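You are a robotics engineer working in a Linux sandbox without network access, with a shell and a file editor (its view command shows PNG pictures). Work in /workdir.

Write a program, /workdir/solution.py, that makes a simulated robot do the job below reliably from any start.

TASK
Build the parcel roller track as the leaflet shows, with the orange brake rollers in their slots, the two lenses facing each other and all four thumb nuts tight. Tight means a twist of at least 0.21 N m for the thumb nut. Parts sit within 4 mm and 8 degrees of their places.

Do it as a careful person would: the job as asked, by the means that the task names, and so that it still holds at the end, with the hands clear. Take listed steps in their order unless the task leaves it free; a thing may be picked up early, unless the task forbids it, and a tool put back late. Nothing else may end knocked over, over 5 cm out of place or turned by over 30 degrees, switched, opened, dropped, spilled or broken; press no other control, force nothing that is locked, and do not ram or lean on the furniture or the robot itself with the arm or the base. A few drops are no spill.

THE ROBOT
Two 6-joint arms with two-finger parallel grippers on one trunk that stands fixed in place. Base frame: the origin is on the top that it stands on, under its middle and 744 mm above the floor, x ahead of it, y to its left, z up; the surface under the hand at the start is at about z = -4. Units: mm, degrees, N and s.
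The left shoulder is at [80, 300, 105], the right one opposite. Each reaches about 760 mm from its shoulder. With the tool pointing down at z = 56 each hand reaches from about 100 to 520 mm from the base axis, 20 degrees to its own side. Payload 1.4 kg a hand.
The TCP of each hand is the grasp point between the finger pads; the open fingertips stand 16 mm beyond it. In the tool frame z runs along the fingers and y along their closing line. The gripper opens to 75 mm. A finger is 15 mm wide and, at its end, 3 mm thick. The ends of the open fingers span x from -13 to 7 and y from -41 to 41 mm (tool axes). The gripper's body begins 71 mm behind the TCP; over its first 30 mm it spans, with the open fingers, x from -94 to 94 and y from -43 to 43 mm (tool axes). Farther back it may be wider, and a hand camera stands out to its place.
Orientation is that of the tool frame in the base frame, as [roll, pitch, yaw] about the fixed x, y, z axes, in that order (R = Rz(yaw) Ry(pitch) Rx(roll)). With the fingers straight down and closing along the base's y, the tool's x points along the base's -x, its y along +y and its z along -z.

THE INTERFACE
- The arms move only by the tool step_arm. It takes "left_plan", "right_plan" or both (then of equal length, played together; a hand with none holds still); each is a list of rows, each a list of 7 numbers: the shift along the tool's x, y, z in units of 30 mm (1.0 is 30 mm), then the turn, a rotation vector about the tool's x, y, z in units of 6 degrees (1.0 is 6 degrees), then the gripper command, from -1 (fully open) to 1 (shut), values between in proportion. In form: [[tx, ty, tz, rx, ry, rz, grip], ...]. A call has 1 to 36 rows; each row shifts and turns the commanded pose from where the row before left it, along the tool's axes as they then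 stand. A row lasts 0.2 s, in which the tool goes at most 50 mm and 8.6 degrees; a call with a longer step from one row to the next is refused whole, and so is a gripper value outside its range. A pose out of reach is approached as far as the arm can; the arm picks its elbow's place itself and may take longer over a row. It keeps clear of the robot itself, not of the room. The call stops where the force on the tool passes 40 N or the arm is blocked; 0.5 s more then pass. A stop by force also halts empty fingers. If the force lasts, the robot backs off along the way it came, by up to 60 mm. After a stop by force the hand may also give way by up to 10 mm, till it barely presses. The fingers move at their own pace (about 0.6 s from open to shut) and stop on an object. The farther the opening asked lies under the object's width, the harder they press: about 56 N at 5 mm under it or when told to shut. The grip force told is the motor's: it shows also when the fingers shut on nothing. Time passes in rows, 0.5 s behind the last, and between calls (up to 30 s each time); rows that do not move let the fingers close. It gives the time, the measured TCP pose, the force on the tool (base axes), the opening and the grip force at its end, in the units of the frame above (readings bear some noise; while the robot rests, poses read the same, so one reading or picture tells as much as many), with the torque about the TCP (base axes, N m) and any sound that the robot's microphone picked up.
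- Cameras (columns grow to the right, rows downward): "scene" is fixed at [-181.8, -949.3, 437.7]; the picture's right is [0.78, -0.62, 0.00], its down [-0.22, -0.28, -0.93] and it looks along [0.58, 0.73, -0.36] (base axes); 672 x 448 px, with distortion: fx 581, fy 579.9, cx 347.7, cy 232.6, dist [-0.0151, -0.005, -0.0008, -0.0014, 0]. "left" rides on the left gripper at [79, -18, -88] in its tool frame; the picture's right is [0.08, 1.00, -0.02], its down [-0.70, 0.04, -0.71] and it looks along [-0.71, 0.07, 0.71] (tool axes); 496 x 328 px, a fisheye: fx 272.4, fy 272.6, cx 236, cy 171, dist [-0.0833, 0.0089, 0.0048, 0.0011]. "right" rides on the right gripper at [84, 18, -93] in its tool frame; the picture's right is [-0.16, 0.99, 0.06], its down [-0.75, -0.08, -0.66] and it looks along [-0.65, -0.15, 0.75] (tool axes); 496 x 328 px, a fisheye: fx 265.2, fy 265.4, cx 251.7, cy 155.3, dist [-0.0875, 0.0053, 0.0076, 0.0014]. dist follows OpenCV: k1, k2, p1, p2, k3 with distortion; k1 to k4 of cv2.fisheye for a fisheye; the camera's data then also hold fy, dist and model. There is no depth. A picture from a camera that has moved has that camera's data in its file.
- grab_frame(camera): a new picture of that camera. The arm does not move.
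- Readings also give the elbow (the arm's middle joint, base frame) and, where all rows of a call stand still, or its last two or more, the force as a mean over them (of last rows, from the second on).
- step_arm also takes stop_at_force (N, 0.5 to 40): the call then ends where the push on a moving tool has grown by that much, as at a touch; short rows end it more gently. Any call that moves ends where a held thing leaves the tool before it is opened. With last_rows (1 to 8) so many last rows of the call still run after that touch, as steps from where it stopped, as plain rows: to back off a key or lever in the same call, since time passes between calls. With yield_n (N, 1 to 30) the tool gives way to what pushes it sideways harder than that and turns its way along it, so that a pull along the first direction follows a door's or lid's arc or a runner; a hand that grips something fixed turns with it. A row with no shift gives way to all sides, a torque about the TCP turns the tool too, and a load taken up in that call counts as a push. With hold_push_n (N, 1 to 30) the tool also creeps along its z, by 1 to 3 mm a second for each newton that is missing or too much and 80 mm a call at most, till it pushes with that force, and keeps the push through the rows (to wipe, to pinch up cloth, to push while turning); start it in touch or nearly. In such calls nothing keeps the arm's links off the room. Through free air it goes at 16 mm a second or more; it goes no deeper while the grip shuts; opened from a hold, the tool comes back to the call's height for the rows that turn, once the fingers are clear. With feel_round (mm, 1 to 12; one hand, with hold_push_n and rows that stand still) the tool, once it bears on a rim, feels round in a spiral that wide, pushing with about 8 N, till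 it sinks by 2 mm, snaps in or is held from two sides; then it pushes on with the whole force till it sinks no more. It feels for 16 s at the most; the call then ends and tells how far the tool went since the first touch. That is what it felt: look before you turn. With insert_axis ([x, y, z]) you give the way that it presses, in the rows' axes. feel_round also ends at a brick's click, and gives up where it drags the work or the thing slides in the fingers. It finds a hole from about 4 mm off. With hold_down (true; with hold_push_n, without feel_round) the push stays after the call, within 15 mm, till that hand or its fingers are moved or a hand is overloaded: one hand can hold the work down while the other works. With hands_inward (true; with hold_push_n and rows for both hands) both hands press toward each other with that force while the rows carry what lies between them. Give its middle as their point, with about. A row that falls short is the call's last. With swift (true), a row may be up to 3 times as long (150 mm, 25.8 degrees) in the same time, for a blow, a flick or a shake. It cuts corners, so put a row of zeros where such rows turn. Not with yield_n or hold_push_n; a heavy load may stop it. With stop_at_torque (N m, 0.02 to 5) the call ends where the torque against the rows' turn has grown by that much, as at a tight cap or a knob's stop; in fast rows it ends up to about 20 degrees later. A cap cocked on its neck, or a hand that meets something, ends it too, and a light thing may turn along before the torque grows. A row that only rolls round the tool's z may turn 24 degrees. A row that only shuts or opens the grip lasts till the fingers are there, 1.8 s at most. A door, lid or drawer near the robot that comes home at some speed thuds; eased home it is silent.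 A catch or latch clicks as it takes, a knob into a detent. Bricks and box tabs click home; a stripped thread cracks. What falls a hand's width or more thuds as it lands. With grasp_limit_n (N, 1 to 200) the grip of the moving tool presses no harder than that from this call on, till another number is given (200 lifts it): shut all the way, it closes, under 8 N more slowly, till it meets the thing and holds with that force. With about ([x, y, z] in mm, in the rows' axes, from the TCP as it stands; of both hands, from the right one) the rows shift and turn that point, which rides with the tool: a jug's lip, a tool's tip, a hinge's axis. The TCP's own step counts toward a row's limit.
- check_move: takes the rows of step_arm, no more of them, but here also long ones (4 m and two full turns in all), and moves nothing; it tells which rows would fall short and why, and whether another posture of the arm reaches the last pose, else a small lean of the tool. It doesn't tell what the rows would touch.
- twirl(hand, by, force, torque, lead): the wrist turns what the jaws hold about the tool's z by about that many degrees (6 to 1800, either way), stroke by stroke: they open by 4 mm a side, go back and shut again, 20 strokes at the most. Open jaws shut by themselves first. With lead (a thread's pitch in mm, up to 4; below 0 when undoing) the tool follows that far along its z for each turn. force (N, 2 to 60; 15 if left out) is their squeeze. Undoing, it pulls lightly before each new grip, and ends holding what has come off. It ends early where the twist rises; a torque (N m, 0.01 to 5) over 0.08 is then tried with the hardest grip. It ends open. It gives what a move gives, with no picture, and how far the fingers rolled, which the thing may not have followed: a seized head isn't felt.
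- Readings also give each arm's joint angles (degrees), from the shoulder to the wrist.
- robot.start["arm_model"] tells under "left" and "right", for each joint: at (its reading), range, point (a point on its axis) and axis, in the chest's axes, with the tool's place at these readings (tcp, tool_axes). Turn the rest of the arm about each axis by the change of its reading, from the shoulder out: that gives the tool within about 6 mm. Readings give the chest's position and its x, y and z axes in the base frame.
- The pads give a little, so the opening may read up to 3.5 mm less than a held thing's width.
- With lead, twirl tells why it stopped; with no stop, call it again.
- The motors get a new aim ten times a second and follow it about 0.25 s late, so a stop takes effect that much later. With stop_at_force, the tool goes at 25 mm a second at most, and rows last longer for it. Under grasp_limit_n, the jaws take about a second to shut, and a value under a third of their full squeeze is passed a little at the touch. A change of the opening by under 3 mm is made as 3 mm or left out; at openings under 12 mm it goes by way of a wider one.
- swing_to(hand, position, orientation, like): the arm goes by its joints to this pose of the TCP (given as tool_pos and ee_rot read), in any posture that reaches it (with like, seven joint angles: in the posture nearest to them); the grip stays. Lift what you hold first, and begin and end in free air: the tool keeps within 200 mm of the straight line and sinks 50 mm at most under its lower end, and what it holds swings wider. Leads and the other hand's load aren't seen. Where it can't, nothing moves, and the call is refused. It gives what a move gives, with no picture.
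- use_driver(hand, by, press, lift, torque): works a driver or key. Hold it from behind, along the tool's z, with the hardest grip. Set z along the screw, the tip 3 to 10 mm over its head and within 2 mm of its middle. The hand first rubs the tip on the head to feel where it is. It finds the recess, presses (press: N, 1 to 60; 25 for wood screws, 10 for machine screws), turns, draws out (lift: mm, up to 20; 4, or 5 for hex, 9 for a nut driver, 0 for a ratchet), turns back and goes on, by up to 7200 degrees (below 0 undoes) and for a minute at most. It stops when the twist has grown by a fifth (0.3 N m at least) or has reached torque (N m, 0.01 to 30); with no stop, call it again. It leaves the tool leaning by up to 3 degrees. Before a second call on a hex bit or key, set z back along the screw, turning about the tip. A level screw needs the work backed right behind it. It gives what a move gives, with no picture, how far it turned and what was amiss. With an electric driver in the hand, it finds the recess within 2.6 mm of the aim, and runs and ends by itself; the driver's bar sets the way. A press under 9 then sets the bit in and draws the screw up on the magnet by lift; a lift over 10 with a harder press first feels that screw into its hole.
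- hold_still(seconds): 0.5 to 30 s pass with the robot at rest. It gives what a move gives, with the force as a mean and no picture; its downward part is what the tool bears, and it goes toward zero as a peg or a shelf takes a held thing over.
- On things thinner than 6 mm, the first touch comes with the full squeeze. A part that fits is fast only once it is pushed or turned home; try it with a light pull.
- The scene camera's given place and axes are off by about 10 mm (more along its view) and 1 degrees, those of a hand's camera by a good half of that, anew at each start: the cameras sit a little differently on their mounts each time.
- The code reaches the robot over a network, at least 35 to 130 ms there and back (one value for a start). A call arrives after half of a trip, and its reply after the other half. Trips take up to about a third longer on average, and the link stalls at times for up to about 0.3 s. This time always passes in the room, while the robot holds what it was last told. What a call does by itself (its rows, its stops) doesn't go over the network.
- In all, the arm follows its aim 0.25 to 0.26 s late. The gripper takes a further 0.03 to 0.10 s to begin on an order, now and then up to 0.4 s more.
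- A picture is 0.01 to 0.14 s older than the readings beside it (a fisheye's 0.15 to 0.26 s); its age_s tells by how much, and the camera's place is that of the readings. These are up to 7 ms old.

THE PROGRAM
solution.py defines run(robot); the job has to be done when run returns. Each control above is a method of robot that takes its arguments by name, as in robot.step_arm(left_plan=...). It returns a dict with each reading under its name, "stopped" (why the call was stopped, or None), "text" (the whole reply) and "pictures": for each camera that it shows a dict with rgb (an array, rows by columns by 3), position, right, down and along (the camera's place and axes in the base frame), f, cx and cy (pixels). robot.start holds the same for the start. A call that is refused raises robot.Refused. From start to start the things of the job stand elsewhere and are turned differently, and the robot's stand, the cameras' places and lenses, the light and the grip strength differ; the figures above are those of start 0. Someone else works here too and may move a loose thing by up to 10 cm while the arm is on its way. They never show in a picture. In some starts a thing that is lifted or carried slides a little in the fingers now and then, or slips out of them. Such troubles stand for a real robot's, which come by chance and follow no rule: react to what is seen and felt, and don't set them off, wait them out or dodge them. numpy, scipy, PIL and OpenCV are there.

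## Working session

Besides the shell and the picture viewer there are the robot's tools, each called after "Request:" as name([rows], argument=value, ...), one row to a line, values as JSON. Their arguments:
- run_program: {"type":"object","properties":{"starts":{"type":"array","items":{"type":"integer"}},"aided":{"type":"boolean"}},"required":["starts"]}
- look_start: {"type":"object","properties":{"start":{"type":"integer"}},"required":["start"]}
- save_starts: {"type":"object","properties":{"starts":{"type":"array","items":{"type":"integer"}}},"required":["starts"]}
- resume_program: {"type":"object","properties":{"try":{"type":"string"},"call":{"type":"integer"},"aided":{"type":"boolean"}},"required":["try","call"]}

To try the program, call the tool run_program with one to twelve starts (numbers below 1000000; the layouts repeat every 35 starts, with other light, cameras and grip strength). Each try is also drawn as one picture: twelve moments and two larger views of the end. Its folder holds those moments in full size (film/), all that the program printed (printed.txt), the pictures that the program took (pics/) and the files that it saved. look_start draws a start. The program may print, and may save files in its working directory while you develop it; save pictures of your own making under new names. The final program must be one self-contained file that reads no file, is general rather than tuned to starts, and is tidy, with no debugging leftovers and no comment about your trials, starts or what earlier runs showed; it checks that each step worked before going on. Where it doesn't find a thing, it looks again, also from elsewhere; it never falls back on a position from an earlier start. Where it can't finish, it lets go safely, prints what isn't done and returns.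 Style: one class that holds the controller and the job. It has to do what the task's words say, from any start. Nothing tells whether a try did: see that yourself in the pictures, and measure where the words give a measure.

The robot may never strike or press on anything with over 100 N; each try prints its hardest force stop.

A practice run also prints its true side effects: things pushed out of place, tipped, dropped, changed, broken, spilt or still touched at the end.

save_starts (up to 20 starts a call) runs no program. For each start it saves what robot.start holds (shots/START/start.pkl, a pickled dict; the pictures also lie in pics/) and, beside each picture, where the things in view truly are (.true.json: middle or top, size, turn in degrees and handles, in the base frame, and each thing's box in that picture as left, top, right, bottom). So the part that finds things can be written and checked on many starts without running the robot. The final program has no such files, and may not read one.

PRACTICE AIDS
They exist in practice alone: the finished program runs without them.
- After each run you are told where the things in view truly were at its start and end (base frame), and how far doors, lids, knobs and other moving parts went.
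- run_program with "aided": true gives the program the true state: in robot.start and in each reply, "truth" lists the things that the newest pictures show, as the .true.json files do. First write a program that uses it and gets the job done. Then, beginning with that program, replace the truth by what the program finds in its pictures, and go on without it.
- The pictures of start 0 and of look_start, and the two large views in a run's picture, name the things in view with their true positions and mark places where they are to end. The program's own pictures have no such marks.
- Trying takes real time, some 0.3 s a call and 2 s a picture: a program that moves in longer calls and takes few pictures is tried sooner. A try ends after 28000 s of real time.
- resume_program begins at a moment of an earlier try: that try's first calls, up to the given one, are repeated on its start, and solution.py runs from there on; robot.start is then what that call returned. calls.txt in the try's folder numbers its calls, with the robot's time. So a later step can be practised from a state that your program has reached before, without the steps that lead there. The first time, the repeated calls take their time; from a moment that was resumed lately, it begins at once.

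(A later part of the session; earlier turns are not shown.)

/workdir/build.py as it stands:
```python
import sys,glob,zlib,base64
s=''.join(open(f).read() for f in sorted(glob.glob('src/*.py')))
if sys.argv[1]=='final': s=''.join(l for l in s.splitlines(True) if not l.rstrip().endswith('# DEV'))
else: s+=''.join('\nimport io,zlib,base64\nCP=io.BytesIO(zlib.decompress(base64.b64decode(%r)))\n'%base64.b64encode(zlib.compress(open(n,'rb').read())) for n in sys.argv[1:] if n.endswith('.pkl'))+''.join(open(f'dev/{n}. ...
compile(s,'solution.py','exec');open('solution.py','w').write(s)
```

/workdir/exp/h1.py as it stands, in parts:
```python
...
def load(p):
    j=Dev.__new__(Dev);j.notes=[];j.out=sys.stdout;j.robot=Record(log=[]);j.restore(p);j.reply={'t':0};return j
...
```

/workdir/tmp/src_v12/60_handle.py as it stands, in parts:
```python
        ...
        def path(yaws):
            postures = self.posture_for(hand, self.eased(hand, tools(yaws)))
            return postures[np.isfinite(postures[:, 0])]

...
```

```bash
cd /workdir; ls runs/055_start790/pics/*.png | sort -t/ -k4 -n | tail -26 | xargs -n1 basename | tr '\n' ' '; cat exp/raw.py; grep -c "left the tool" runs/*/say.txt | grep -v ":0" | tr '\n' ' '; for f in $(grep -l "left the tool" runs/*/say.txt); do awk -v f=$f '$2=="=="{k=$3} /left the tool/{print f,$1,k}' $f; done | tail -22
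```

```text
1221_left.png 1228_left.png 1232_left.png 1234_left.png 1239_left.png 1246_left.png 1249_left.png 1253_left.png 1258_left.png 1261_left.png 1264_left.png 1267_left.png 1270_left.png 1274_left.png 1277_left.png 1280_left.png 1283_left.png 1286_left.png 1289_left.png 1292_left.png 1298_right.png 1301_right.png 1304_right.png 1307_right.png 1310_right.png 1314_right.png # raw.py RUN cols zoom n|a-b ... : sheet of stored pictures (turned 180 deg) -> tmp/a.png
import sys,glob,os,cv2,json,numpy as np
run,cols,z=sys.argv[1],int(sys.argv[2]),float(sys.argv[3])
pics=sorted(glob.glob(f'runs/{run}/pics/*.png'),key=lambda p:int(os.path.basename(p).split('_')[0]))
num=lambda p:int(os.path.basename(p).split('_')[0])
sel=[]
for a in sys.argv[4:]:
    if '-' in a: lo,hi=map(int,a.split('-')); sel+=[p for p in pics if lo<=num(p)<=hi]
    else: sel.append(max((p for p in pics if num(p)<=int(a)),key=num))
ims=[]
for p in sel:
    im=cv2.imread(p)[::-1,::-1].copy()
    if os.environ.get('CROP'):
        x0,y0,x1,y1=map(int,os.environ['CROP'].split(','));im=im[y0:y1,x0:x1]
    im=(255*(im/255.)**float(os.environ.get('G',0.8))).astype(np.uint8)
    im=cv2.resize(im,None,fx=z,fy=z,interpolation=cv2.INTER_CUBIC if z>1 else cv2.INTER_AREA)
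    d=json.load(open(p[:-4]+'.json'))
    cv2.putText(im,os.path.basename(p)[:-4]+' '+str([round(v) for v in d['position']]),(4,14),0,.42,(0,255,255),1);ims.append(im)
while len(ims)%cols: ims.append(0*ims[0])
cv2.imwrite('tmp/a.png',np.vstack([np.hstack(ims[i:i+cols]) for i in range(0,len(ims),cols)]))
print(len(sel))
runs/024_start110/say.txt:2 runs/025_start123/say.txt:1 runs/025_start125/say.txt:5 runs/031_start130/say.txt:2 runs/031_start132/say.txt:1 runs/031_start136/say.txt:7 runs/031_start138/say.txt:1 runs/031_start139/say.txt:1 runs/035_start141/say.txt:1 runs/035_start142/say.txt:2 runs/035_start143/say.txt:1 runs/035_start144/say.txt:3 runs/035_start145/say.txt:6 runs/035_start150/say.txt:1 runs/035_start154/say.txt:1 runs/035_start155/say.txt:2 runs/035_start159/say.txt:1 runs/037_start162/say.txt:1 runs/042_start182/say.txt:1 runs/045_start261/say.txt:1 runs/050_start611/say.txt:1 runs/054_start746/say.txt:1 runs/055_start781/say.txt:1 runs/055_start790/say.txt:2 runs/055_start799/say.txt:1 runs/035_start144/say.txt 885 strokes
runs/035_start144/say.txt 1092 nut
runs/035_start145/say.txt 174 rail
runs/035_start145/say.txt 195 rail
runs/035_start145/say.txt 703 strokes
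runs/035_start145/say.txt 858 strokes
runs/035_start145/say.txt 984 strokes
runs/035_start145/say.txt 985 strokes
runs/035_start150/say.txt 651 strokes
runs/035_start154/say.txt 718 strokes
runs/035_start155/say.txt 165 rail
runs/035_start155/say.txt 1214 strokes
runs/035_start159/say.txt 1060 strokes
runs/037_start162/say.txt 447 bar
runs/042_start182/say.txt 185 rail
runs/045_start261/say.txt 1219 reflector
runs/050_start611/say.txt 460 bar
runs/054_start746/say.txt 867 strokes
runs/055_start781/say.txt 520 bar
runs/055_start790/say.txt 166 rail
runs/055_start790/say.txt 1177 reflector
runs/055_start799/say.txt 450 bar
```

```bash
cd /workdir; python3 exp/raw.py 055_start790 3 1.1 1234-1253 1267; awk '$1>=1212 && $1<=1300' runs/045_start261/say.txt | grep -v " sd " | cut -c1-130 | head -12
```

```text
6
1215 at grip 0.97 [-0.01 -0.62  0.27  0.1  -0.05 -0.16]
1216 width 33.8 35.65
1218 held 0.9 [ -2.83  -0.69  -0.96  -0.78   3.99 -11.12]
1219 EXTRA step_arm {'stopped': 'stopped in row 31 (left hand): the held thing left the tool; the commanded pose is now the measur
1220 TROUBLE the reflector isn't where it should be
1230 find [('reflector', 0.04)]
```

View /workdir/tmp/a.png

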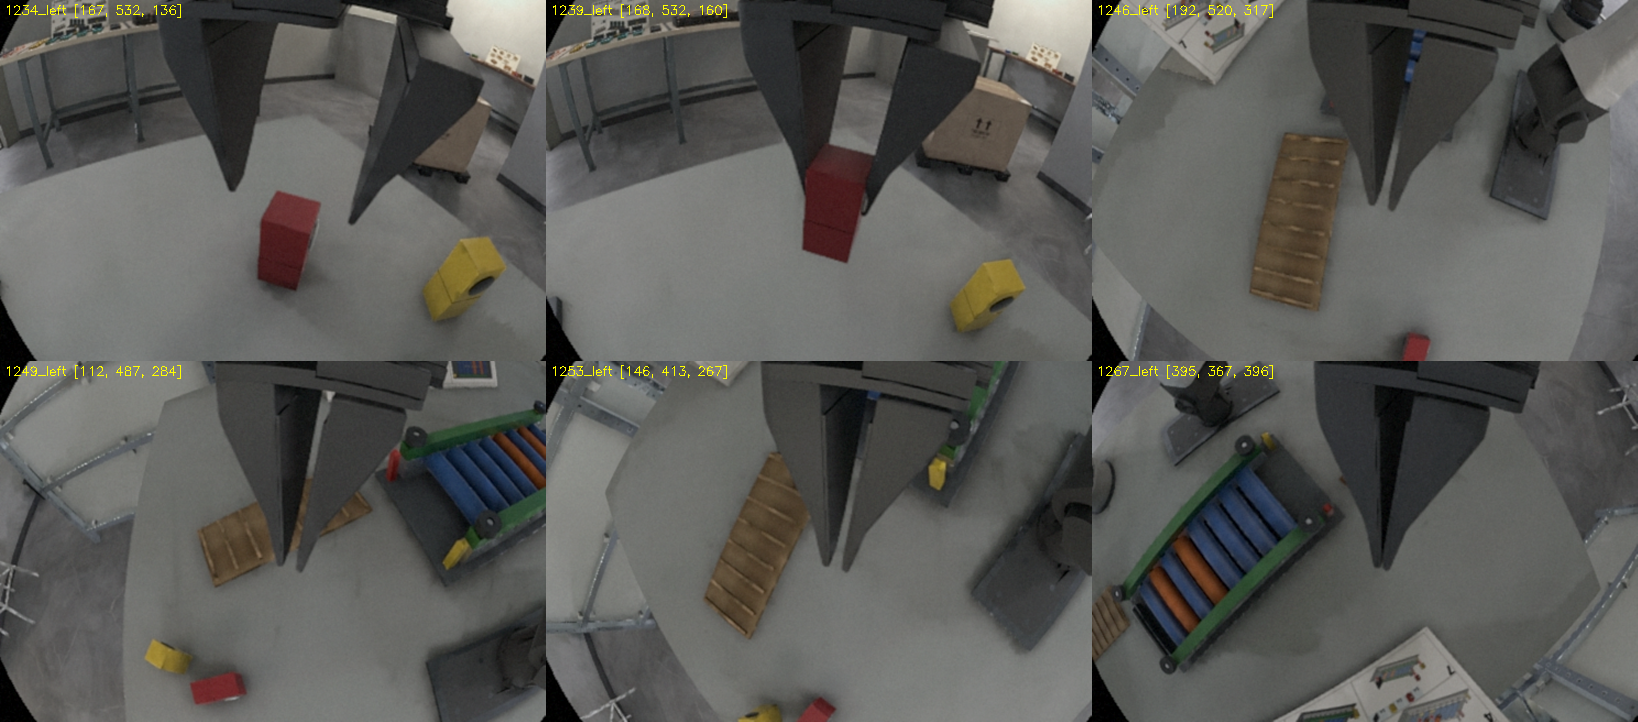

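```bash
cd /workdir; python3 build.py final; cmp solution.py tmp/final_v12.py; grep -c DEV solution.py
```

```text
0
```

Request:
run_program(starts=[805,824,825,828,834,835,837,838,816,820])

```text
start 805: the program ran to its end; ended at 2666 s after 1278 calls; force stops 0; side effects: none; picture: runs/056_start805/film.png
truly, at the start (base frame, mm): track base middle [279.0, -90.0, 35.0], turned -91.0 degrees; slotted rail middle [442.0, 119.0, 12.0], turned -92.0 degrees; guide bar middle [522.0, 119.0, 6.0], turned -89.0 degrees; slotted rail middle [446.0, -313.0, 12.0], turned -91.0 degrees; guide bar middle [526.0, -274.0, 6.0], turned -87.0 degrees; roller middle [280.0, 336.0, 15.0], turned -88.0 degrees; roller middle [340.0, -497.0, 15.0], turned -69.0 degrees; roller middle [283.0, 226.0, 15.0], turned -88.0 degrees; roller middle [282.0, -343.0, 15.0], turned -69.0 degrees; brake roller middle [285.0, 171.0, 15.0], turned -88.0 degrees; roller middle [320.0, -446.0, 15.0], turned -69.0 degrees; brake roller middle [282.0, 281.0, 15.0], turned -88.0 degrees; roller middle [301.0, -394.0, 15.0], turned -69.0 degrees; end stop middle [465.0, -588.0, 37.0], turned 94.0 degrees; light sensor middle [226.0, 427.0, 20.0], turned 97.0 degrees; reflector middle [573.0, 306.0, 20.0], turned 84.0 degrees
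truly, at the end (base frame, mm): track base middle [279.0, -90.0, 35.0], turned -91.0 degrees; slotted rail middle [213.0, -88.0, 25.0], turned -91.0 degrees; guide bar middle [345.0, -91.0, 50.0], turned -91.0 degrees; slotted rail middle [344.0, -92.0, 25.0], turned -91.0 degrees; guide bar middle [213.0, -89.0, 50.0], turned 88.0 degrees; roller middle [278.0, -140.0, 32.0], turned -92.0 degrees; roller middle [277.0, -73.0, 32.0], turned -92.0 degrees; roller middle [280.0, 29.0, 32.0], turned -92.0 degrees; roller middle [279.0, -5.0, 32.0], turned -92.0 degrees; brake roller middle [276.0, -106.0, 32.0], turned -92.0 degrees; roller middle [277.0, -210.0, 32.0], turned -92.0 degrees; brake roller middle [277.0, -175.0, 32.0], turned 88.0 degrees; roller middle [278.0, -39.0, 32.0], turned -92.0 degrees; end stop middle [274.0, -266.0, 44.0], turned 89.0 degrees; light sensor middle [218.0, 86.0, 59.0], turned -92.0 degrees; reflector middle [349.0, 83.0, 59.0], turned -93.0 degrees
The track is built.

start 824: the program ran to its end; ended at 2309 s after 1432 calls; force stops 0; side effects: none; picture: runs/056_start824/film.png
truly, at the start (base frame, mm): track base middle [250.0, -1.0, 36.0], turned -86.0 degrees; slotted rail middle [372.0, 173.0, 13.0], turned -90.0 degrees; guide bar middle [426.0, 227.0, 6.0], turned -88.0 degrees; slotted rail middle [406.0, -243.0, 13.0], turned -85.0 degrees; guide bar middle [455.0, -218.0, 6.0], turned -83.0 degrees; roller middle [244.0, 430.0, 16.0], turned -83.0 degrees; roller middle [227.0, -421.0, 16.0], turned -91.0 degrees; roller middle [259.0, 316.0, 16.0], turned -83.0 degrees; roller middle [231.0, -248.0, 16.0], turned -91.0 degrees; brake roller middle [266.0, 259.0, 16.0], turned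 -83.0 degrees; roller middle [229.0, -363.0, 16.0], turned -91.0 degrees; brake roller middle [252.0, 373.0, 16.0], turned -83.0 degrees; roller middle [230.0, -306.0, 16.0], turned -91.0 degrees; end stop middle [255.0, -505.0, 39.0], turned 80.0 degrees; light sensor middle [538.0, 395.0, 21.0], turned 168.0 degrees; reflector middle [369.0, 435.0, 21.0], turned 110.0 degrees
truly, at the end (base frame, mm): track base middle [250.0, -1.0, 36.0], turned -86.0 degrees; slotted rail middle [181.0, -6.0, 26.0], turned -86.0 degrees; guide bar middle [319.0, 4.0, 73.0], turned -86.0 degrees; slotted rail middle [318.0, 4.0, 26.0], turned -86.0 degrees; guide bar middle [424.0, -101.0, 33.0], turned -32.0 degrees; roller middle [246.0, 89.0, 34.0], turned -86.0 degrees; roller middle [247.0, 53.0, 34.0], turned -86.0 degrees; roller middle [241.0, 124.0, 34.0], turned -86.0 degrees; roller middle [260.0, -125.0, 34.0], turned -86.0 degrees; brake roller middle [258.0, -89.0, 34.0], turned -86.0 degrees; roller middle [247.0, 17.0, 34.0], turned -86.0 degrees; brake roller middle [248.0, -19.0, 34.0], turned -86.0 degrees; roller middle [256.0, -53.0, 34.0], turned -86.0 degrees; end stop middle [255.0, -505.0, 39.0], turned 80.0 degrees; light sensor middle [538.0, 395.0, 21.0], turned 168.0 degrees; reflector middle [369.0, 435.0, 21.0], turned 110.0 degrees
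Mishap: the bar isn't where it should be
Mishap: the bar isn't where it should be
Mishap: the bar isn't where it should be
Mishap: the bar doesn't sit right
Mishap: the bar isn't where it should be
Mishap: the bar doesn't sit right
Mishap: the bar doesn't sit right
Mishap: the bar doesn't sit right
Mishap: the bar doesn't sit right
Mishap: the bar doesn't sit right
Mishap: the bar doesn't sit right
Mishap: the bar doesn't sit right
Not done: bar, bar, nut, nut, nut, nut, reflector, sensor, stop

start 825: the program ran to its end; ended at 2409 s after 1207 calls; force stops 0; side effects: none; picture: runs/056_start825/film.png
truly, at the start (base frame, mm): track base middle [284.0, 184.0, 33.0], turned -81.0 degrees; slotted rail middle [458.0, 325.0, 10.0], turned -90.0 degrees; guide bar middle [517.0, 339.0, 3.0], turned -90.0 degrees; slotted rail middle [435.0, -47.0, 10.0], turned -88.0 degrees; guide bar middle [489.0, -98.0, 3.0], turned -88.0 degrees; roller middle [282.0, 601.0, 13.0], turned -75.0 degrees; roller middle [234.0, -247.0, 13.0], turned -88.0 degrees; roller middle [311.0, 493.0, 13.0], turned -75.0 degrees; roller middle [229.0, -81.0, 13.0], turned -88.0 degrees; brake roller middle [325.0, 438.0, 13.0], turned -75.0 degrees; roller middle [232.0, -193.0, 13.0], turned -88.0 degrees; brake roller middle [296.0, 547.0, 13.0], turned -75.0 degrees; roller middle [231.0, -137.0, 13.0], turned -88.0 degrees; end stop middle [264.0, -314.0, 35.0], turned -85.0 degrees; light sensor middle [154.0, 661.0, 18.0], turned -121.0 degrees; reflector middle [76.0, 593.0, 18.0], turned 129.0 degrees
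truly, at the end (base frame, mm): track base middle [284.0, 183.0, 33.0], turned -81.0 degrees; slotted rail middle [350.0, 194.0, 22.0], turned -81.0 degrees; guide bar middle [351.0, 193.0, 48.0], turned -81.0 degrees; slotted rail middle [218.0, 174.0, 22.0], turned -82.0 degrees; guide bar middle [218.0, 174.0, 49.0], turned -82.0 degrees; roller middle [272.0, 271.0, 30.0], turned -81.0 degrees; roller middle [293.0, 132.0, 30.0], turned -81.0 degrees; roller middle [282.0, 202.0, 30.0], turned -81.0 degrees; roller middle [277.0, 235.0, 30.0], turned -81.0 degrees; brake roller middle [298.0, 98.0, 30.0], turned -81.0 degrees; roller middle [302.0, 62.0, 30.0], turned -81.0 degrees; brake roller middle [288.0, 167.0, 30.0], turned -81.0 degrees; roller middle [266.0, 304.0, 30.0], turned -81.0 degrees; end stop middle [312.0, 6.0, 42.0], turned -81.0 degrees; light sensor middle [191.0, 350.0, 57.0], turned -81.0 degrees; reflector middle [324.0, 371.0, 57.0], turned -82.0 degrees
Mishap: the nut isn't where it should be
The track is built.

start 828: the program ran to its end; ended at 2730 s after 1311 calls; force stops 0; side effects: none; picture: runs/056_start828/film.png
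truly, at the start (base frame, mm): track base middle [339.0, 25.0, 38.0], turned -105.0 degrees; slotted rail middle [540.0, 150.0, 12.0], turned 75.0 degrees; guide bar middle [584.0, 184.0, 5.0], turned -105.0 degrees; slotted rail middle [415.0, -216.0, 12.0], turned -107.0 degrees; guide bar middle [458.0, -230.0, 5.0], turned -109.0 degrees; roller middle [456.0, 455.0, 16.0], turned -105.0 degrees; roller middle [229.0, -396.0, 15.0], turned -105.0 degrees; roller middle [424.0, 335.0, 16.0], turned -105.0 degrees; roller middle [276.0, -215.0, 15.0], turned -105.0 degrees; brake roller middle [408.0, 275.0, 16.0], turned -105.0 degrees; roller middle [245.0, -336.0, 15.0], turned -105.0 degrees; brake roller middle [440.0, 395.0, 16.0], turned -105.0 degrees; roller middle [261.0, -275.0, 15.0], turned -105.0 degrees; end stop middle [160.0, -448.0, 41.0], turned 52.0 degrees; light sensor middle [230.0, 473.0, 21.0], turned -35.0 degrees; reflector middle [674.0, 346.0, 21.0], turned -56.0 degrees
truly, at the end (base frame, mm): track base middle [339.0, 25.0, 38.0], turned -105.0 degrees; slotted rail middle [266.0, 45.0, 26.0], turned -105.0 degrees; guide bar middle [266.0, 44.0, 55.0], turned -105.0 degrees; slotted rail middle [412.0, 6.0, 26.0], turned -105.0 degrees; guide bar middle [411.0, 5.0, 55.0], turned -105.0 degrees; roller middle [347.0, 44.0, 35.0], turned -105.0 degrees; roller middle [366.0, 118.0, 35.0], turned 75.0 degrees; roller middle [376.0, 156.0, 35.0], turned -105.0 degrees; roller middle [308.0, -107.0, 35.0], turned -105.0 degrees; brake roller middle [337.0, 7.0, 35.0], turned -105.0 degrees; roller middle [357.0, 81.0, 35.0], turned 75.0 degrees; brake roller middle [317.0, -69.0, 35.0], turned -105.0 degrees; roller middle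 [327.0, -31.0, 35.0], turned -105.0 degrees; end stop middle [289.0, -168.0, 48.0], turned 75.0 degrees; light sensor middle [318.0, 236.0, 65.0], turned -104.0 degrees; reflector middle [461.0, 200.0, 65.0], turned -104.0 degrees
The track is built.

start 834: the program ran to its end; ended at 2749 s after 1351 calls; force stops 0; side effects: none; picture: runs/056_start834/film.png
truly, at the start (base frame, mm): track base middle [338.0, -48.0, 35.0], turned -82.0 degrees; slotted rail middle [430.0, 198.0, 10.0], turned -68.0 degrees; guide bar middle [522.0, 158.0, 3.0], turned -84.0 degrees; slotted rail middle [508.0, -209.0, 10.0], turned -80.0 degrees; guide bar middle [598.0, -229.0, 3.0], turned -81.0 degrees; roller middle [244.0, 379.0, 13.0], turned -79.0 degrees; roller middle [420.0, -471.0, 13.0], turned -80.0 degrees; roller middle [267.0, 261.0, 13.0], turned -79.0 degrees; roller middle [389.0, -292.0, 13.0], turned -80.0 degrees; brake roller middle [278.0, 199.0, 13.0], turned -79.0 degrees; roller middle [410.0, -411.0, 13.0], turned -80.0 degrees; brake roller middle [255.0, 320.0, 13.0], turned -79.0 degrees; roller middle [399.0, -352.0, 13.0], turned -80.0 degrees; end stop middle [437.0, -537.0, 38.0], turned 93.0 degrees; light sensor middle [476.0, 378.0, 19.0], turned 12.0 degrees; reflector middle [568.0, 377.0, 19.0], turned 60.0 degrees
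truly, at the end (base frame, mm): track base middle [338.0, -48.0, 35.0], turned -82.0 degrees; slotted rail middle [410.0, -39.0, 24.0], turned -82.0 degrees; guide bar middle [410.0, -37.0, 52.0], turned -82.0 degrees; slotted rail middle [267.0, -59.0, 24.0], turned 98.0 degrees; guide bar middle [266.0, -60.0, 52.0], turned -82.0 degrees; roller middle [320.0, 82.0, 32.0], turned -82.0 degrees; roller middle [325.0, 44.0, 32.0], turned -82.0 degrees; roller middle [330.0, 8.0, 32.0], turned -82.0 degrees; roller middle [344.0, -104.0, 32.0], turned -82.0 degrees; brake roller middle [339.0, -67.0, 32.0], turned -82.0 degrees; roller middle [355.0, -180.0, 32.0], turned -82.0 degrees; brake roller middle [350.0, -142.0, 32.0], turned 98.0 degrees; roller middle [334.0, -31.0, 32.0], turned -82.0 degrees; end stop middle [365.0, -240.0, 45.0], turned 98.0 degrees; light sensor middle [240.0, 133.0, 61.0], turned -82.0 degrees; reflector middle [382.0, 153.0, 61.0], turned -81.0 degrees
The track is built.

start 835: the program ran to its end; ended at 2675 s after 1253 calls; force stops 0; side effects: none; picture: runs/056_start835/film.png
truly, at the start (base frame, mm): track base middle [283.0, 186.0, 35.0], turned -87.0 degrees; slotted rail middle [404.0, 405.0, 10.0], turned -81.0 degrees; guide bar middle [482.0, 403.0, 3.0], turned -95.0 degrees; slotted rail middle [427.0, 35.0, 10.0], turned -92.0 degrees; guide bar middle [487.0, -58.0, 3.0], turned -92.0 degrees; roller middle [138.0, 625.0, 14.0], turned -92.0 degrees; roller middle [307.0, -245.0, 14.0], turned -87.0 degrees; roller middle [134.0, 504.0, 14.0], turned -92.0 degrees; roller middle [297.0, -63.0, 14.0], turned -87.0 degrees; brake roller middle [132.0, 443.0, 14.0], turned -92.0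 degrees; roller middle [304.0, -184.0, 14.0], turned -87.0 degrees; brake roller middle [136.0, 565.0, 14.0], turned -92.0 degrees; roller middle [300.0, -124.0, 14.0], turned -87.0 degrees; end stop middle [328.0, -319.0, 38.0], turned 103.0 degrees; light sensor middle [418.0, 662.0, 19.0], turned 65.0 degrees; reflector middle [352.0, 604.0, 19.0], turned 132.0 degrees
truly, at the end (base frame, mm): track base middle [282.0, 186.0, 35.0], turned -87.0 degrees; slotted rail middle [209.0, 182.0, 24.0], turned 93.0 degrees; guide bar middle [354.0, 189.0, 52.0], turned 93.0 degrees; slotted rail middle [354.0, 190.0, 24.0], turned -87.0 degrees; guide bar middle [210.0, 181.0, 52.0], turned -87.0 degrees; roller middle [275.0, 318.0, 32.0], turned -87.0 degrees; roller middle [291.0, 55.0, 32.0], turned -87.0 degrees; roller middle [282.0, 205.0, 32.0], turned -87.0 degrees; roller middle [276.0, 241.0, 32.0], turned -87.0 degrees; brake roller middle [284.0, 168.0, 32.0], turned -87.0 degrees; roller middle [287.0, 130.0, 32.0], turned -87.0 degrees; brake roller middle [289.0, 93.0, 32.0], turned -87.0 degrees; roller middle [276.0, 280.0, 32.0], turned -87.0 degrees; end stop middle [294.0, -8.0, 45.0], turned 93.0 degrees; light sensor middle [200.0, 374.0, 62.0], turned -87.0 degrees; reflector middle [344.0, 382.0, 62.0], turned -87.0 degrees
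The track is built.

start 837: the program ran to its end; ended at 2534 s after 1221 calls; force stops 0; side effects: none; picture: runs/056_start837/film.png
truly, at the start (base frame, mm): track base middle [291.0, -24.0, 32.0], turned -80.0 degrees; slotted rail middle [431.0, 228.0, 10.0], turned -84.0 degrees; guide bar middle [479.0, 203.0, 3.0], turned -80.0 degrees; slotted rail middle [453.0, -161.0, 10.0], turned -81.0 degrees; guide bar middle [537.0, -202.0, 3.0], turned -69.0 degrees; roller middle [268.0, 397.0, 12.0], turned -75.0 degrees; roller middle [313.0, -456.0, 12.0], turned -90.0 degrees; roller middle [296.0, 291.0, 12.0], turned -75.0 degrees; roller middle [314.0, -291.0, 12.0], turned -90.0 degrees; brake roller middle [310.0, 238.0, 12.0], turned -75.0 degrees; roller middle [313.0, -401.0, 12.0], turned -90.0 degrees; brake roller middle [282.0, 344.0, 12.0], turned -75.0 degrees; roller middle [314.0, -344.0, 12.0], turned -90.0 degrees; end stop middle [382.0, -527.0, 35.0], turned 85.0 degrees; light sensor middle [145.0, 437.0, 17.0], turned 21.0 degrees; reflector middle [152.0, 337.0, 17.0], turned 169.0 degrees
truly, at the end (base frame, mm): track base middle [291.0, -24.0, 32.0], turned -80.0 degrees; slotted rail middle [226.0, -35.0, 22.0], turned -80.0 degrees; guide bar middle [356.0, -13.0, 47.0], turned -80.0 degrees; slotted rail middle [355.0, -13.0, 22.0], turned -81.0 degrees; guide bar middle [226.0, -36.0, 47.0], turned -80.0 degrees; roller middle [280.0, 26.0, 29.0], turned -80.0 degrees; roller middle [274.0, 60.0, 29.0], turned -80.0 degrees; roller middle [286.0, -7.0, 29.0], turned -80.0 degrees; brake roller middle [291.0, -40.0, 29.0], turned -80.0 degrees; roller middle [308.0, -142.0, 29.0], turned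 -80.0 degrees; brake roller middle [303.0, -108.0, 29.0], turned 100.0 degrees; roller middle [297.0, -74.0, 29.0], turned -80.0 degrees; end stop middle [320.0, -198.0, 41.0], turned 100.0 degrees; light sensor middle [198.0, 138.0, 56.0], turned -80.0 degrees; reflector middle [326.0, 159.0, 56.0], turned -82.0 degrees; thumb nut middle [331.0, 132.0, 64.0], turned -83.0 degrees
The track is built.

start 838: the program ran to its end; ended at 2532 s after 1165 calls; force stops 0; side effects: none; picture: runs/056_start838/film.png
truly, at the start (base frame, mm): track base middle [265.0, -25.0, 42.0], turned -100.0 degrees; slotted rail middle [423.0, 119.0, 17.0], turned -98.0 degrees; guide bar middle [476.0, 202.0, 10.0], turned -96.0 degrees; slotted rail middle [366.0, -287.0, 17.0], turned -106.0 degrees; guide bar middle [447.0, -255.0, 10.0], turned -91.0 degrees; roller middle [302.0, 413.0, 20.0], turned -90.0 degrees; roller middle [194.0, -460.0, 20.0], turned -99.0 degrees; roller middle [302.0, 292.0, 20.0], turned -90.0 degrees; roller middle [222.0, -280.0, 20.0], turned -99.0 degrees; brake roller middle [302.0, 231.0, 20.0], turned -90.0 degrees; roller middle [203.0, -400.0, 20.0], turned -99.0 degrees; brake roller middle [302.0, 353.0, 20.0], turned -90.0 degrees; roller middle [213.0, -340.0, 20.0], turned -99.0 degrees; end stop middle [155.0, -553.0, 45.0], turned 102.0 degrees; light sensor middle [532.0, 310.0, 26.0], turned -67.0 degrees; reflector middle [178.0, 377.0, 26.0], turned 112.0 degrees
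truly, at the end (base frame, mm): track base middle [265.0, -25.0, 42.0], turned -100.0 degrees; slotted rail middle [194.0, -12.0, 31.0], turned -100.0 degrees; guide bar middle [193.0, -13.0, 59.0], turned -100.0 degrees; slotted rail middle [336.0, -37.0, 31.0], turned -100.0 degrees; guide bar middle [337.0, -39.0, 59.0], turned -100.0 degrees; roller middle [289.0, 105.0, 39.0], turned -100.0 degrees; roller middle [244.0, -155.0, 39.0], turned -100.0 degrees; roller middle [276.0, 30.0, 39.0], turned -100.0 degrees; roller middle [283.0, 69.0, 39.0], turned 80.0 degrees; brake roller middle [249.0, -117.0, 39.0], turned -100.0 degrees; roller middle [270.0, -6.0, 39.0], turned -100.0 degrees; brake roller middle [264.0, -43.0, 39.0], turned -100.0 degrees; roller middle [257.0, -80.0, 39.0], turned -100.0 degrees; end stop middle [231.0, -217.0, 52.0], turned -100.0 degrees; light sensor middle [227.0, 178.0, 69.0], turned -100.0 degrees; reflector middle [369.0, 154.0, 69.0], turned -100.0 degrees
The track is built.

start 816: the program ran to its end; ended at 2652 s after 1253 calls; force stops 0; side effects: none; picture: runs/056_start816/film.png
truly, at the start (base frame, mm): track base middle [298.0, -90.0, 40.0], turned -88.0 degrees; slotted rail middle [436.0, 57.0, 17.0], turned -79.0 degrees; guide bar middle [496.0, 135.0, 10.0], turned -87.0 degrees; slotted rail middle [439.0, -302.0, 17.0], turned -84.0 degrees; guide bar middle [497.0, -301.0, 10.0], turned -84.0 degrees; roller middle [274.0, 342.0, 19.0], turned -88.0 degrees; roller middle [308.0, -522.0, 19.0], turned -84.0 degrees; roller middle [277.0, 226.0, 19.0], turned -88.0 degrees; roller middle [289.0, -349.0, 19.0], turned -84.0 degrees; brake roller middle [278.0, 168.0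, 19.0], turned -88.0 degrees; roller middle [302.0, -465.0, 19.0], turned -84.0 degrees; brake roller middle [275.0, 284.0, 19.0], turned -88.0 degrees; roller middle [296.0, -407.0, 19.0], turned -84.0 degrees; end stop middle [374.0, -617.0, 43.0], turned 98.0 degrees; light sensor middle [215.0, 413.0, 25.0], turned 64.0 degrees; reflector middle [396.0, 363.0, 25.0], turned 131.0 degrees
truly, at the end (base frame, mm): track base middle [298.0, -90.0, 40.0], turned -88.0 degrees; slotted rail middle [229.0, -92.0, 30.0], turned -88.0 degrees; guide bar middle [228.0, -93.0, 57.0], turned -88.0 degrees; slotted rail middle [368.0, -88.0, 30.0], turned 92.0 degrees; guide bar middle [368.0, -88.0, 57.0], turned 92.0 degrees; roller middle [291.0, 37.0, 37.0], turned -88.0 degrees; roller middle [297.0, -144.0, 37.0], turned -88.0 degrees; roller middle [293.0, 1.0, 37.0], turned -88.0 degrees; roller middle [300.0, -216.0, 37.0], turned -88.0 degrees; brake roller middle [299.0, -180.0, 37.0], turned 92.0 degrees; roller middle [295.0, -71.0, 37.0], turned -88.0 degrees; brake roller middle [296.0, -108.0, 37.0], turned -88.0 degrees; roller middle [294.0, -36.0, 37.0], turned -88.0 degrees; end stop middle [304.0, -276.0, 50.0], turned 92.0 degrees; light sensor middle [223.0, 93.0, 66.0], turned -89.0 degrees; reflector middle [362.0, 98.0, 66.0], turned -88.0 degrees
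Mishap: the rail isn't where it should be
The track is built.

start 820: the program ran to its end; ended at 2790 s after 1366 calls; force stops 0; side effects: none; picture: runs/056_start820/film.png
truly, at the start (base frame, mm): track base middle [286.0, -190.0, 39.0], turned -101.0 degrees; slotted rail middle [474.0, 95.0, 16.0], turned 82.0 degrees; guide bar middle [519.0, 12.0, 9.0], turned -101.0 degrees; slotted rail middle [380.0, -381.0, 16.0], turned -102.0 degrees; guide bar middle [429.0, -439.0, 9.0], turned -102.0 degrees; roller middle [353.0, 283.0, 19.0], turned -87.0 degrees; roller middle [195.0, -587.0, 19.0], turned -101.0 degrees; roller middle [359.0, 169.0, 19.0], turned -87.0 degrees; roller middle [226.0, -420.0, 19.0], turned -101.0 degrees; brake roller middle [362.0, 111.0, 19.0], turned -87.0 degrees; roller middle [205.0, -531.0, 19.0], turned -101.0 degrees; brake roller middle [356.0, 226.0, 19.0], turned -87.0 degrees; roller middle [216.0, -474.0, 19.0], turned -101.0 degrees; end stop middle [190.0, -669.0, 42.0], turned -126.0 degrees; light sensor middle [292.0, 351.0, 24.0], turned 49.0 degrees; reflector middle [249.0, 65.0, 24.0], turned -14.0 degrees
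truly, at the end (base frame, mm): track base middle [286.0, -190.0, 39.0], turned -101.0 degrees; slotted rail middle [219.0, -178.0, 29.0], turned 79.0 degrees; guide bar middle [218.0, -178.0, 56.0], turned -100.0 degrees; slotted rail middle [353.0, -204.0, 29.0], turned 79.0 degrees; guide bar middle [354.0, -204.0, 56.0], turned -101.0 degrees; roller middle [305.0, -103.0, 37.0], turned -101.0 degrees; roller middle [264.0, -314.0, 37.0], turned -101.0 degrees; roller middle [311.0, -68.0, 37.0], turned -101.0 degrees; roller middle [278.0, -243.0, 37.0], turned -101.0 degrees; brake roller middle [285.0, -208.0, 37.0], turned -101.0 degrees; roller middle [291.0, -174.0, 37.0], turned -101.0 degrees; brake roller middle [271.0, -279.0, 37.0], turned 79.0 degrees; roller middle [298.0, -139.0, 37.0], turned -101.0 degrees; end stop middle [252.0, -371.0, 49.0], turned -100.0 degrees; light sensor middle [253.0, 3.0, 65.0], turned -101.0 degrees; reflector middle [387.0, -23.0, 65.0], turned -101.0 degrees
The track is built.
```

```bash
cd /workdir; cp solution.py tmp/final_v12_9of10.py; grep -n -i "left the tool\|thud\|stopped" runs/056_start824/calls.txt | cut -c1-200 | head -20; head -3 runs/056_start824/calls.txt | cut -c1-200; ls runs/056_start824/film; ls runs/056_start824/pics/*.png | wc -l
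```

```text
1 4.0 s step_arm
2 4.8 s swing_to
3 8.8 s step_arm
00_0s.png
01_59s.png
02_108s.png
03_223s.png
04_358s.png
05_559s.png
06_768s.png
07_1063s.png
08_1313s.png
09_1627s.png
10_1901s.png
11_2309s.png
502
```

View /workdir/runs/056_start824/film.png

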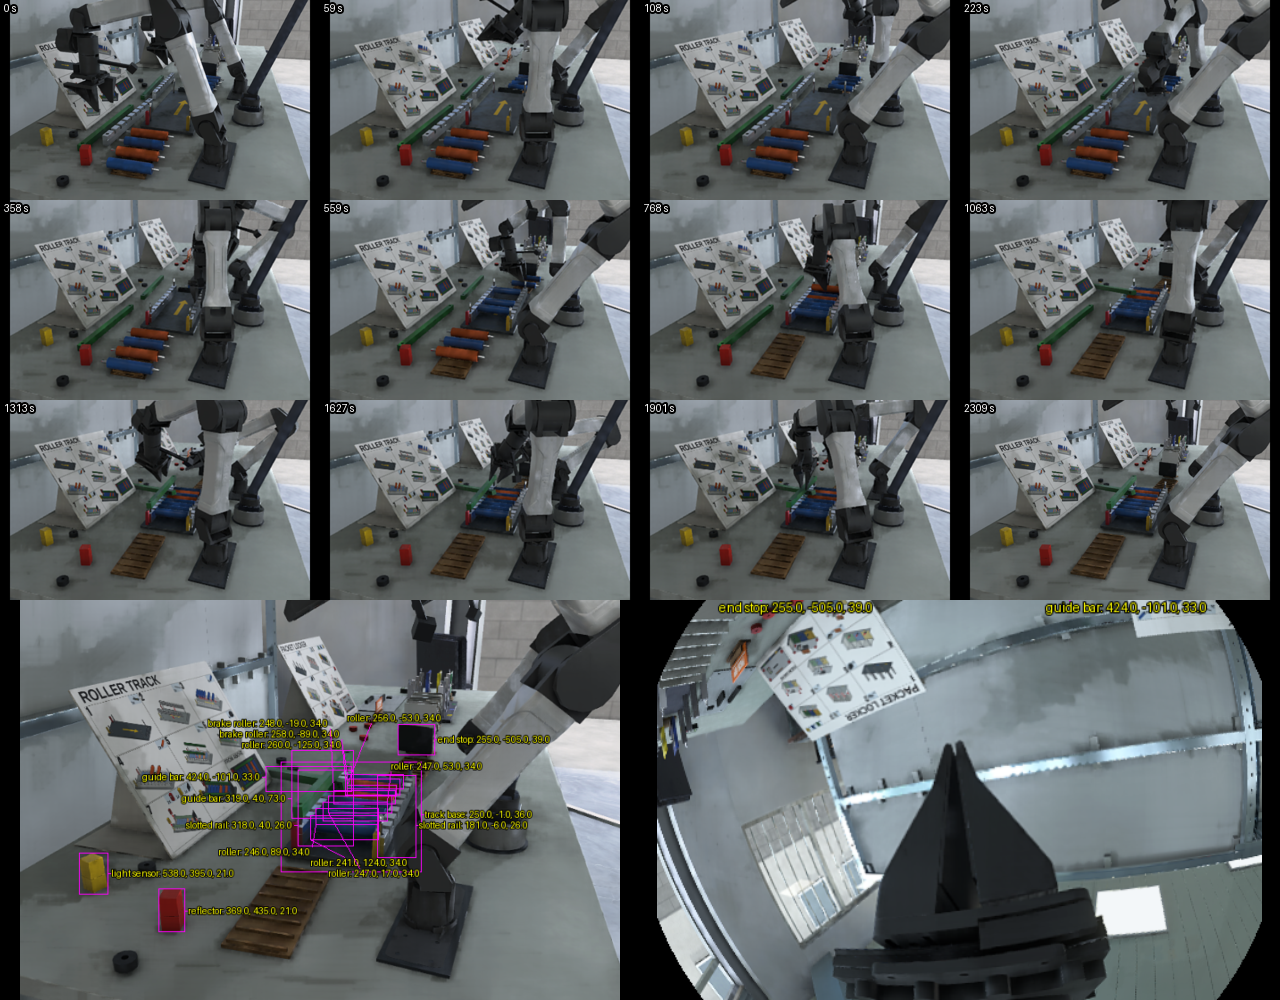

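```bash
cd /workdir; awk '$2>770 && $2<960' runs/056_start824/calls.txt | awk '{printf "%s:%d:%s ",$1,$2,substr($4,1,2)}' | cut -c1-1500; echo; python3 - <<'E'
import glob,json,os
P=sorted(glob.glob('/workdir/runs/056_start824/pics/*.json'),key=lambda p:int(os.path.basename(p).split('_')[0]))
print(' '.join(f"{os.path.basename(p)[:5]}{[round(v) for v in json.load(open(p))['position']]}".replace(' ','') for p in P if 440<=int(os.path.basename(p).split('_')[0])<=560))
E
```

```text
435:770:st 436:771:st 437:773:st 438:775:st 439:777:st 440:777:gr 441:779:st 442:781:st 443:781:gr 444:783:st 445:786:st 446:786:gr 447:795:st 448:796:sw 449:801:st 450:802:sw 451:802:gr 452:805:st 453:805:gr 454:807:st 455:809:st 456:811:st 457:813:st 458:815:st 459:818:st 460:818:gr 461:822:st 462:823:sw 463:826:st 464:827:sw 465:827:gr 466:830:st 467:830:sw 468:830:gr 469:834:st 470:834:sw 471:834:gr 472:842:st 473:843:sw 474:849:st 475:850:sw 476:850:gr 477:853:st 478:853:sw 479:853:gr 480:856:st 481:857:sw 482:857:gr 483:860:st 484:861:sw 485:861:gr 486:863:st 487:864:sw 488:864:gr 489:872:st 490:874:st 491:875:sw 492:875:gr 493:878:st 494:878:sw 495:878:gr 496:881:st 497:882:sw 498:882:gr 499:885:st 500:886:sw 501:886:gr 502:889:st 503:889:sw 504:890:gr 505:892:st 506:893:sw 507:893:gr 508:896:st 509:896:sw 510:896:gr 511:904:st 512:906:st 513:907:sw 514:913:st 515:914:sw 516:914:gr 517:917:st 518:917:sw 519:917:gr 520:920:st 521:921:sw 522:921:gr 523:924:st 524:925:sw 525:925:gr 526:927:st 527:928:sw 528:928:gr 529:936:st 530:938:st 531:939:sw 532:939:gr 533:942:st 534:942:sw 535:942:gr 536:945:st 537:946:sw 538:946:gr 539:949:st 540:950:sw 541:950:gr 542:953:st 543:954:sw 544:954:gr 545:956:st 546:957:sw 547:957:gr 

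442_l[182,340,168] 445_l[184,-38,190] 447_l[189,-38,175] 449_l[189,-39,172] 453_l[186,-40,158] 456_l[185,-39,144] 458_l[185,-39,144] 461_l[187,-38,198] 464_l[187,228,175] 466_l[187,230,137] 470_l[186,228,161] 473_l[180,-108,183] 475_l[178,-110,161] 478_l[179,-111,155] 484_l[179,-111,144] 487_l[182,-110,134] 490_l[182,-107,187] 495_r[454,-136,175] 497_r[458,-142,128] 505_r[454,-133,157] 510_r[280,24,278] 513_r[197,-90,317] 516_r[308,-187,301] 521_l[181,-16,398] 525_l[305,66,397] 528_l[388,220,398] 531_l[391,366,397] 534_l[332,499,398] 538_l[-38,588,384] 541_l[122,598,382] 544_l[262,527,381] 547_l[348,396,385] 550_l[357,240,380] 553_l[305,118,384] 556_l[204,38,384]
```

```bash
cd /workdir; python3 exp/raw.py 056_start824 3 1.2 495-516
```

```text
6
```

View /workdir/tmp/a.png

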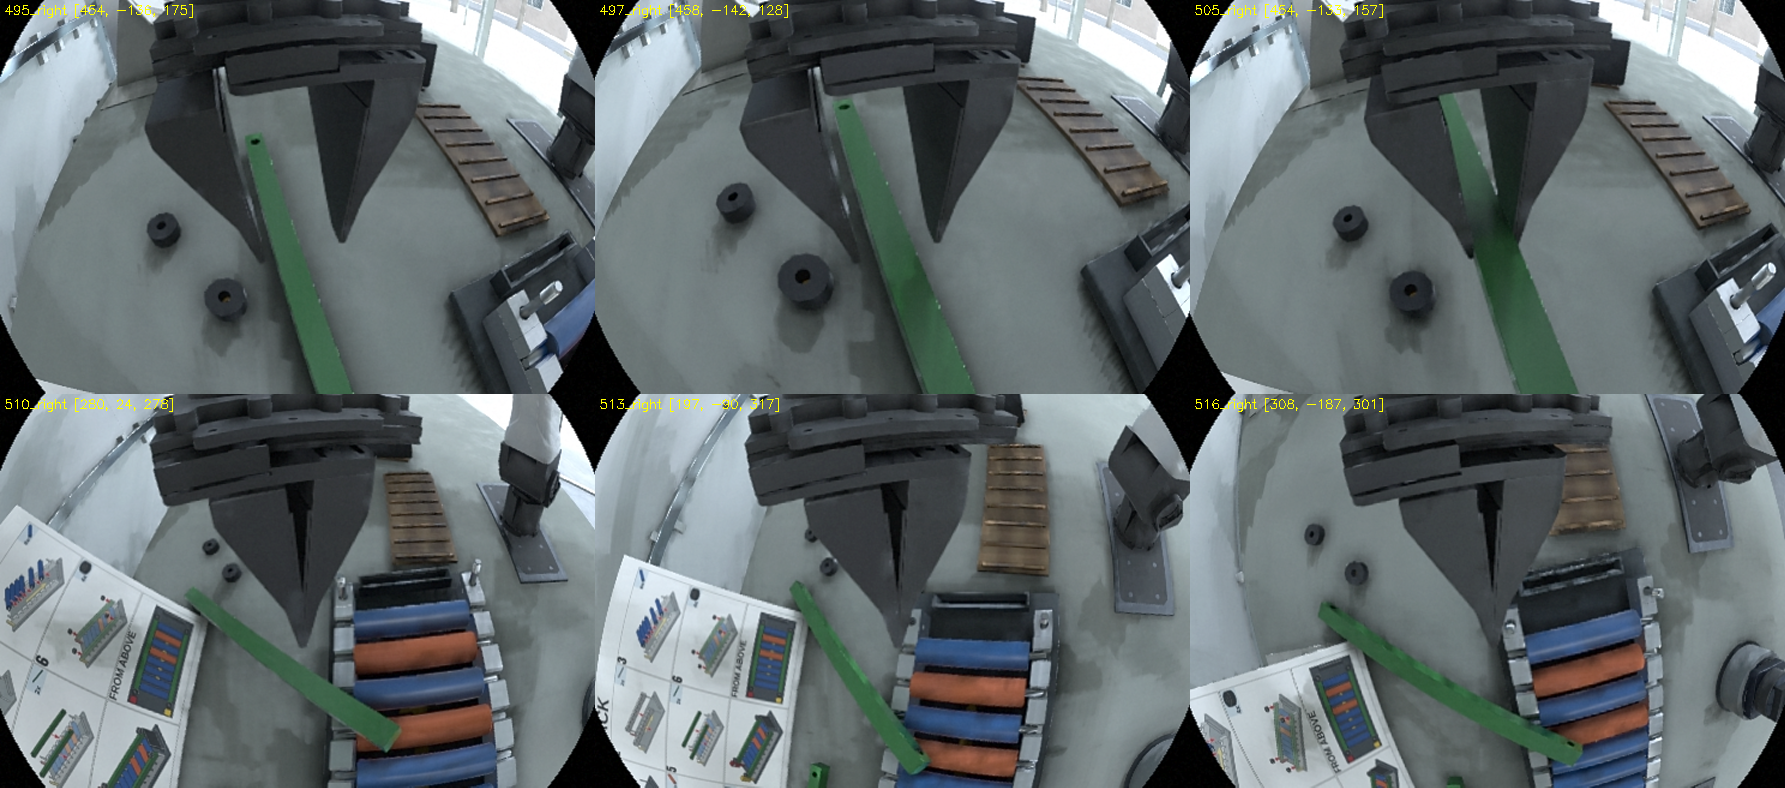

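```bash
cd /workdir; ls dev; cat dev/full.py dev/part.py dev/u_nut.py; sed -n 140,275p src/00_head.py
```

```text
aid.py
common.py
drag.py
drop.py
e1.py
e2.py
e3.py
e4.py
e5.py
feel.py
full.py
guard.py
guard2.py
lim.py
part.py
topple.py
u_nut.py
u_roller.py
def main(j):
    if 'CP' in globals(): j.restore(CP)
    t=time.time();j.build();j.finish();j.checkpoint('end');j.say('real',time.time()-t,'cpu',time.process_time())
class Enough(Exception): pass
def main(j):
    if 'CP' in globals(): j.restore(CP)
    t=time.time();adv=j.advance
    def advance(step):
        if step[0].kind in UNTIL or j.reply.get('t',0)>TMAX: raise Enough
        adv(step)
    Dev.advance=lambda s,step:advance(step)
    try: j.build()
    except Enough: pass
    j.finish();j.checkpoint('end');j.say('real',time.time()-t,'cpu',time.process_time())
UNTIL=('nut',);TMAX=1800
    return pose(delta[:3], rot(delta[3:6]))


def inverse(frame):
    return pose(-frame[:3, :3].T @ frame[:3, 3], frame[:3, :3].T)


def apply(frame, points):
    shift = frame[:3, 3] if frame.ndim == 2 else frame[:, None, :3, 3]
    return np.asarray(points, float) @ frame[..., :3, :3].swapaxes(-1, -2) + shift


def unit(vectors):
    return vectors / (np.linalg.norm(vectors, axis=-1, keepdims=True) + 1e-12)


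def wrap(angle, period=360.0):
    return (angle + period / 2) % period - period / 2


def yaw_of(frame):
    return np.degrees(np.arctan2(frame[1, 0], frame[0, 0]))


def adjoint(frame):
    """Takes a small shift and turn along a frame's own axes to the same motion in the axes that it is given in."""
    turn, (x, y, z) = frame[:3, :3], np.radians(frame[:3, 3])
    result = np.zeros((6, 6))
    result[:3, :3] = result[3:, 3:] = turn
    result[:3, 3:] = np.array([[0, -z, y], [z, 0, -x], [-y, x, 0]]) @ turn
    return result


def box(xs, ys, zs):
    return np.array(list(product(xs, ys, zs)), float)


def can(radius, ends, at=(0, 0, 0), axis=2, sides=20):
    angles = np.arange(sides) * 2 * np.pi / sides
    radius *= 1 + (np.pi / sides) ** 2 / 4
    points = [(radius * np.cos(angle), radius * np.sin(angle), end) for end in ends for angle in angles]
    return np.roll(points, axis + 1, axis=1) + at


def mesh(solids):
    """Faces and edges of a shape made of convex solids, each given as (tone, corner points)."""
    planes, owners, edges, first = [], [], [], 0
    for number, (_, points) in enumerate(solids):
        hull = ConvexHull(points)
        _, keep, face = np.unique(hull.equations.round(4) + 0.0, axis=0, return_index=True, return_inverse=True)
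        face = face.ravel() + len(planes)
        for own, (corners, neighbours) in enumerate(zip(hull.simplices + first, hull.neighbors)):
            edges += [(corners[k - 2], corners[k - 1], face[own], face[other])
                      for k, other in enumerate(neighbours) if face[own] < face[other]]
        planes += list(hull.equations[keep])
        owners += [number] * len(keep)
        first += len(points)
    planes, owners, edges = np.array(planes), np.array(owners), np.array(edges)
    corners = np.vstack([points for _, points in solids])
    return Record(corners=corners, planes=planes, owners=owners, edges=edges,
                  starts=np.searchsorted(owners, np.arange(len(solids))),
                  tones=np.array([TONES.index(tone) for tone, _ in solids])[owners],
                  sharp=(planes[edges[:, 2], :3] * planes[edges[:, 3], :3]).sum(1) < CREASE,
                  low=corners.min(0), high=corners.max(0))


def lattice(low, high, step):
    return box(*(np.linspace(a, b, int((b - a) / step) + 2) for a, b in zip(low, high)))


def distance_to(shape, points):
    """How far points lie outside a shape at the least; negative inside."""
    flat, least = points.reshape(-1, 3).T, np.inf
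    for planes in np.split(shape.planes, shape.starts[1:]):
        least = np.minimum(least, (planes[:, :3] @ flat + planes[:, 3:]).max(0))
    return least.reshape(points.shape[:-1])


def finger_sections(opening):
    """The corners of both fingers' cross sections from tip to root, in the tool's frame."""
    return np.array([[[(x, side * (opening / 2 + y), z) for x, y in ((7.5, 0), (7.5, front), (ridge, thick), (back, 2), (back, 0))]
                      for z, front, ridge, thick, back in FINGER] for side in (-1, 1)])


@cache
def finger_mesh(opening):
    return mesh([("arm", part.reshape(-1, 3)) for finger in finger_sections(opening) for part in (finger[:3], finger[2:])])


def toppled(kind, size=1.0):
    """The pose of a beam's own frame in the frame that it has when fallen."""
    return pose(size * np.array([0, FITS[FALLEN[kind]].width, FITS[kind].width]) / 2, rot([90, 0, 0]))


def kit_solids(k=KIT):
    """The parts' shapes at size 1. Their origins lie in the middle of the underside, a roller's on its axis."""
    skin = 0.1
    base = [("plate", box((-200, 200), (-90, 90), (0, k.plate))),
            ("yellow", box((k.tail, k.neck), (-k.shaft, k.shaft), (k.plate, k.plate + skin))),
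            ("yellow", np.vstack([box([k.neck], (-k.barb, k.barb), (k.plate, k.plate + skin)),
                                  box([k.tip], [0], (k.plate, k.plate + skin))])),
            ("plate", box((k.pocket_x - k.pocket_out_x, k.pocket_x + k.pocket_out_x),
                          (-k.pocket_out_y, k.pocket_out_y), (k.plate, k.pocket_top))),
            ("hole", box((k.pocket_x - k.pocket_in_x, k.pocket_x + k.pocket_in_x),
                         (-k.pocket_in_y, k.pocket_in_y), (k.pocket_top, k.pocket_top + skin)))]
    for x, y in product((-k.stud_x, k.stud_x), (-k.stud_y, k.stud_y)):
        base += [("shank", can(k.stud_r, (k.plate, k.thread), (x, y, 0), sides=12)),
                 ("steel", np.vstack([can(k.stud_r, (k.thread, k.stud_top - 1.5), (x, y, 0), sides=12),
                                      can(k.stud_r - 1, [k.stud_top], (x, y, 0), sides=12)]))]
    for tone, y in (("red", k.post_y), ("yellow", -k.post_y)):
        wide, narrow = (-k.post_w, k.post_w), (1.2 - k.post_w, k.post_w - 1.2)
        base.append((tone, np.vstack([box(wide, wide, (k.plate, k.post_top - 3)),
                                      box(narrow, narrow, [k.post_top])]) + (k.post_x, y, 0)))
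    slots = (np.arange(8) - 3.5) * k.pitch
    rail = [("rail", box((-170, 170), (-9, 9), (0, k.slot_floor)))]
    for span in np.column_stack([[-170, *slots + k.slot], [*slots - k.slot, 170]]):
        crown = span + k.chamfer * np.array([1, -1]) * (np.abs(span) < 170)
        rail.append(("rail", np.vstack([box(span, (-9, 9), (k.slot_floor, 34 - k.chamfer)), box(crown, (-9, 9), [34])])))

    def holes(top):
        return [("hole", can(k.hole, (top, top + skin), (x, 0, 0), sides=12)) for x in (-k.stud_x, k.stud_x)]

    def roller(tone):
        return [(tone, can(14, (-k.barrel, k.barrel), axis=0, sides=28)), ("steel", can(k.axle, (-76, 76), axis=0, sides=12))]

    def block(tone, lens):
        return [(tone, box((-12, 12), (-12, 12), (0, 50))), (lens, can(k.lens_r, (12, 12.5), (0, 0, k.lens_z), axis=0))]

    beams = {"rail": rail + holes(34), "bar": [("green", box((-170, 170), (-9, 9), (0, 20)))] + holes(20)}
    return {"base": base, **beams,
            **{FALLEN[kind]: [(tone, apply(toppled(kind), points)) for tone, points in solids] for kind, solids in beams.items()},
            "roller": roller("blue"), "brake": roller("orange"),
            "nut": [("dark", can(13.65, (4, 16), sides=24)), ("hole", can(4.15, (16, 16 + skin), sides=12)),
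                    ("shank", can(7.5, (0, 4), sides=12))],
            "stop": [("dark", box((-50, 50), (-4, 4), (0, 75)))],
            "sensor": block("yellow", "hole"), "reflector": block("red", "white")}
```

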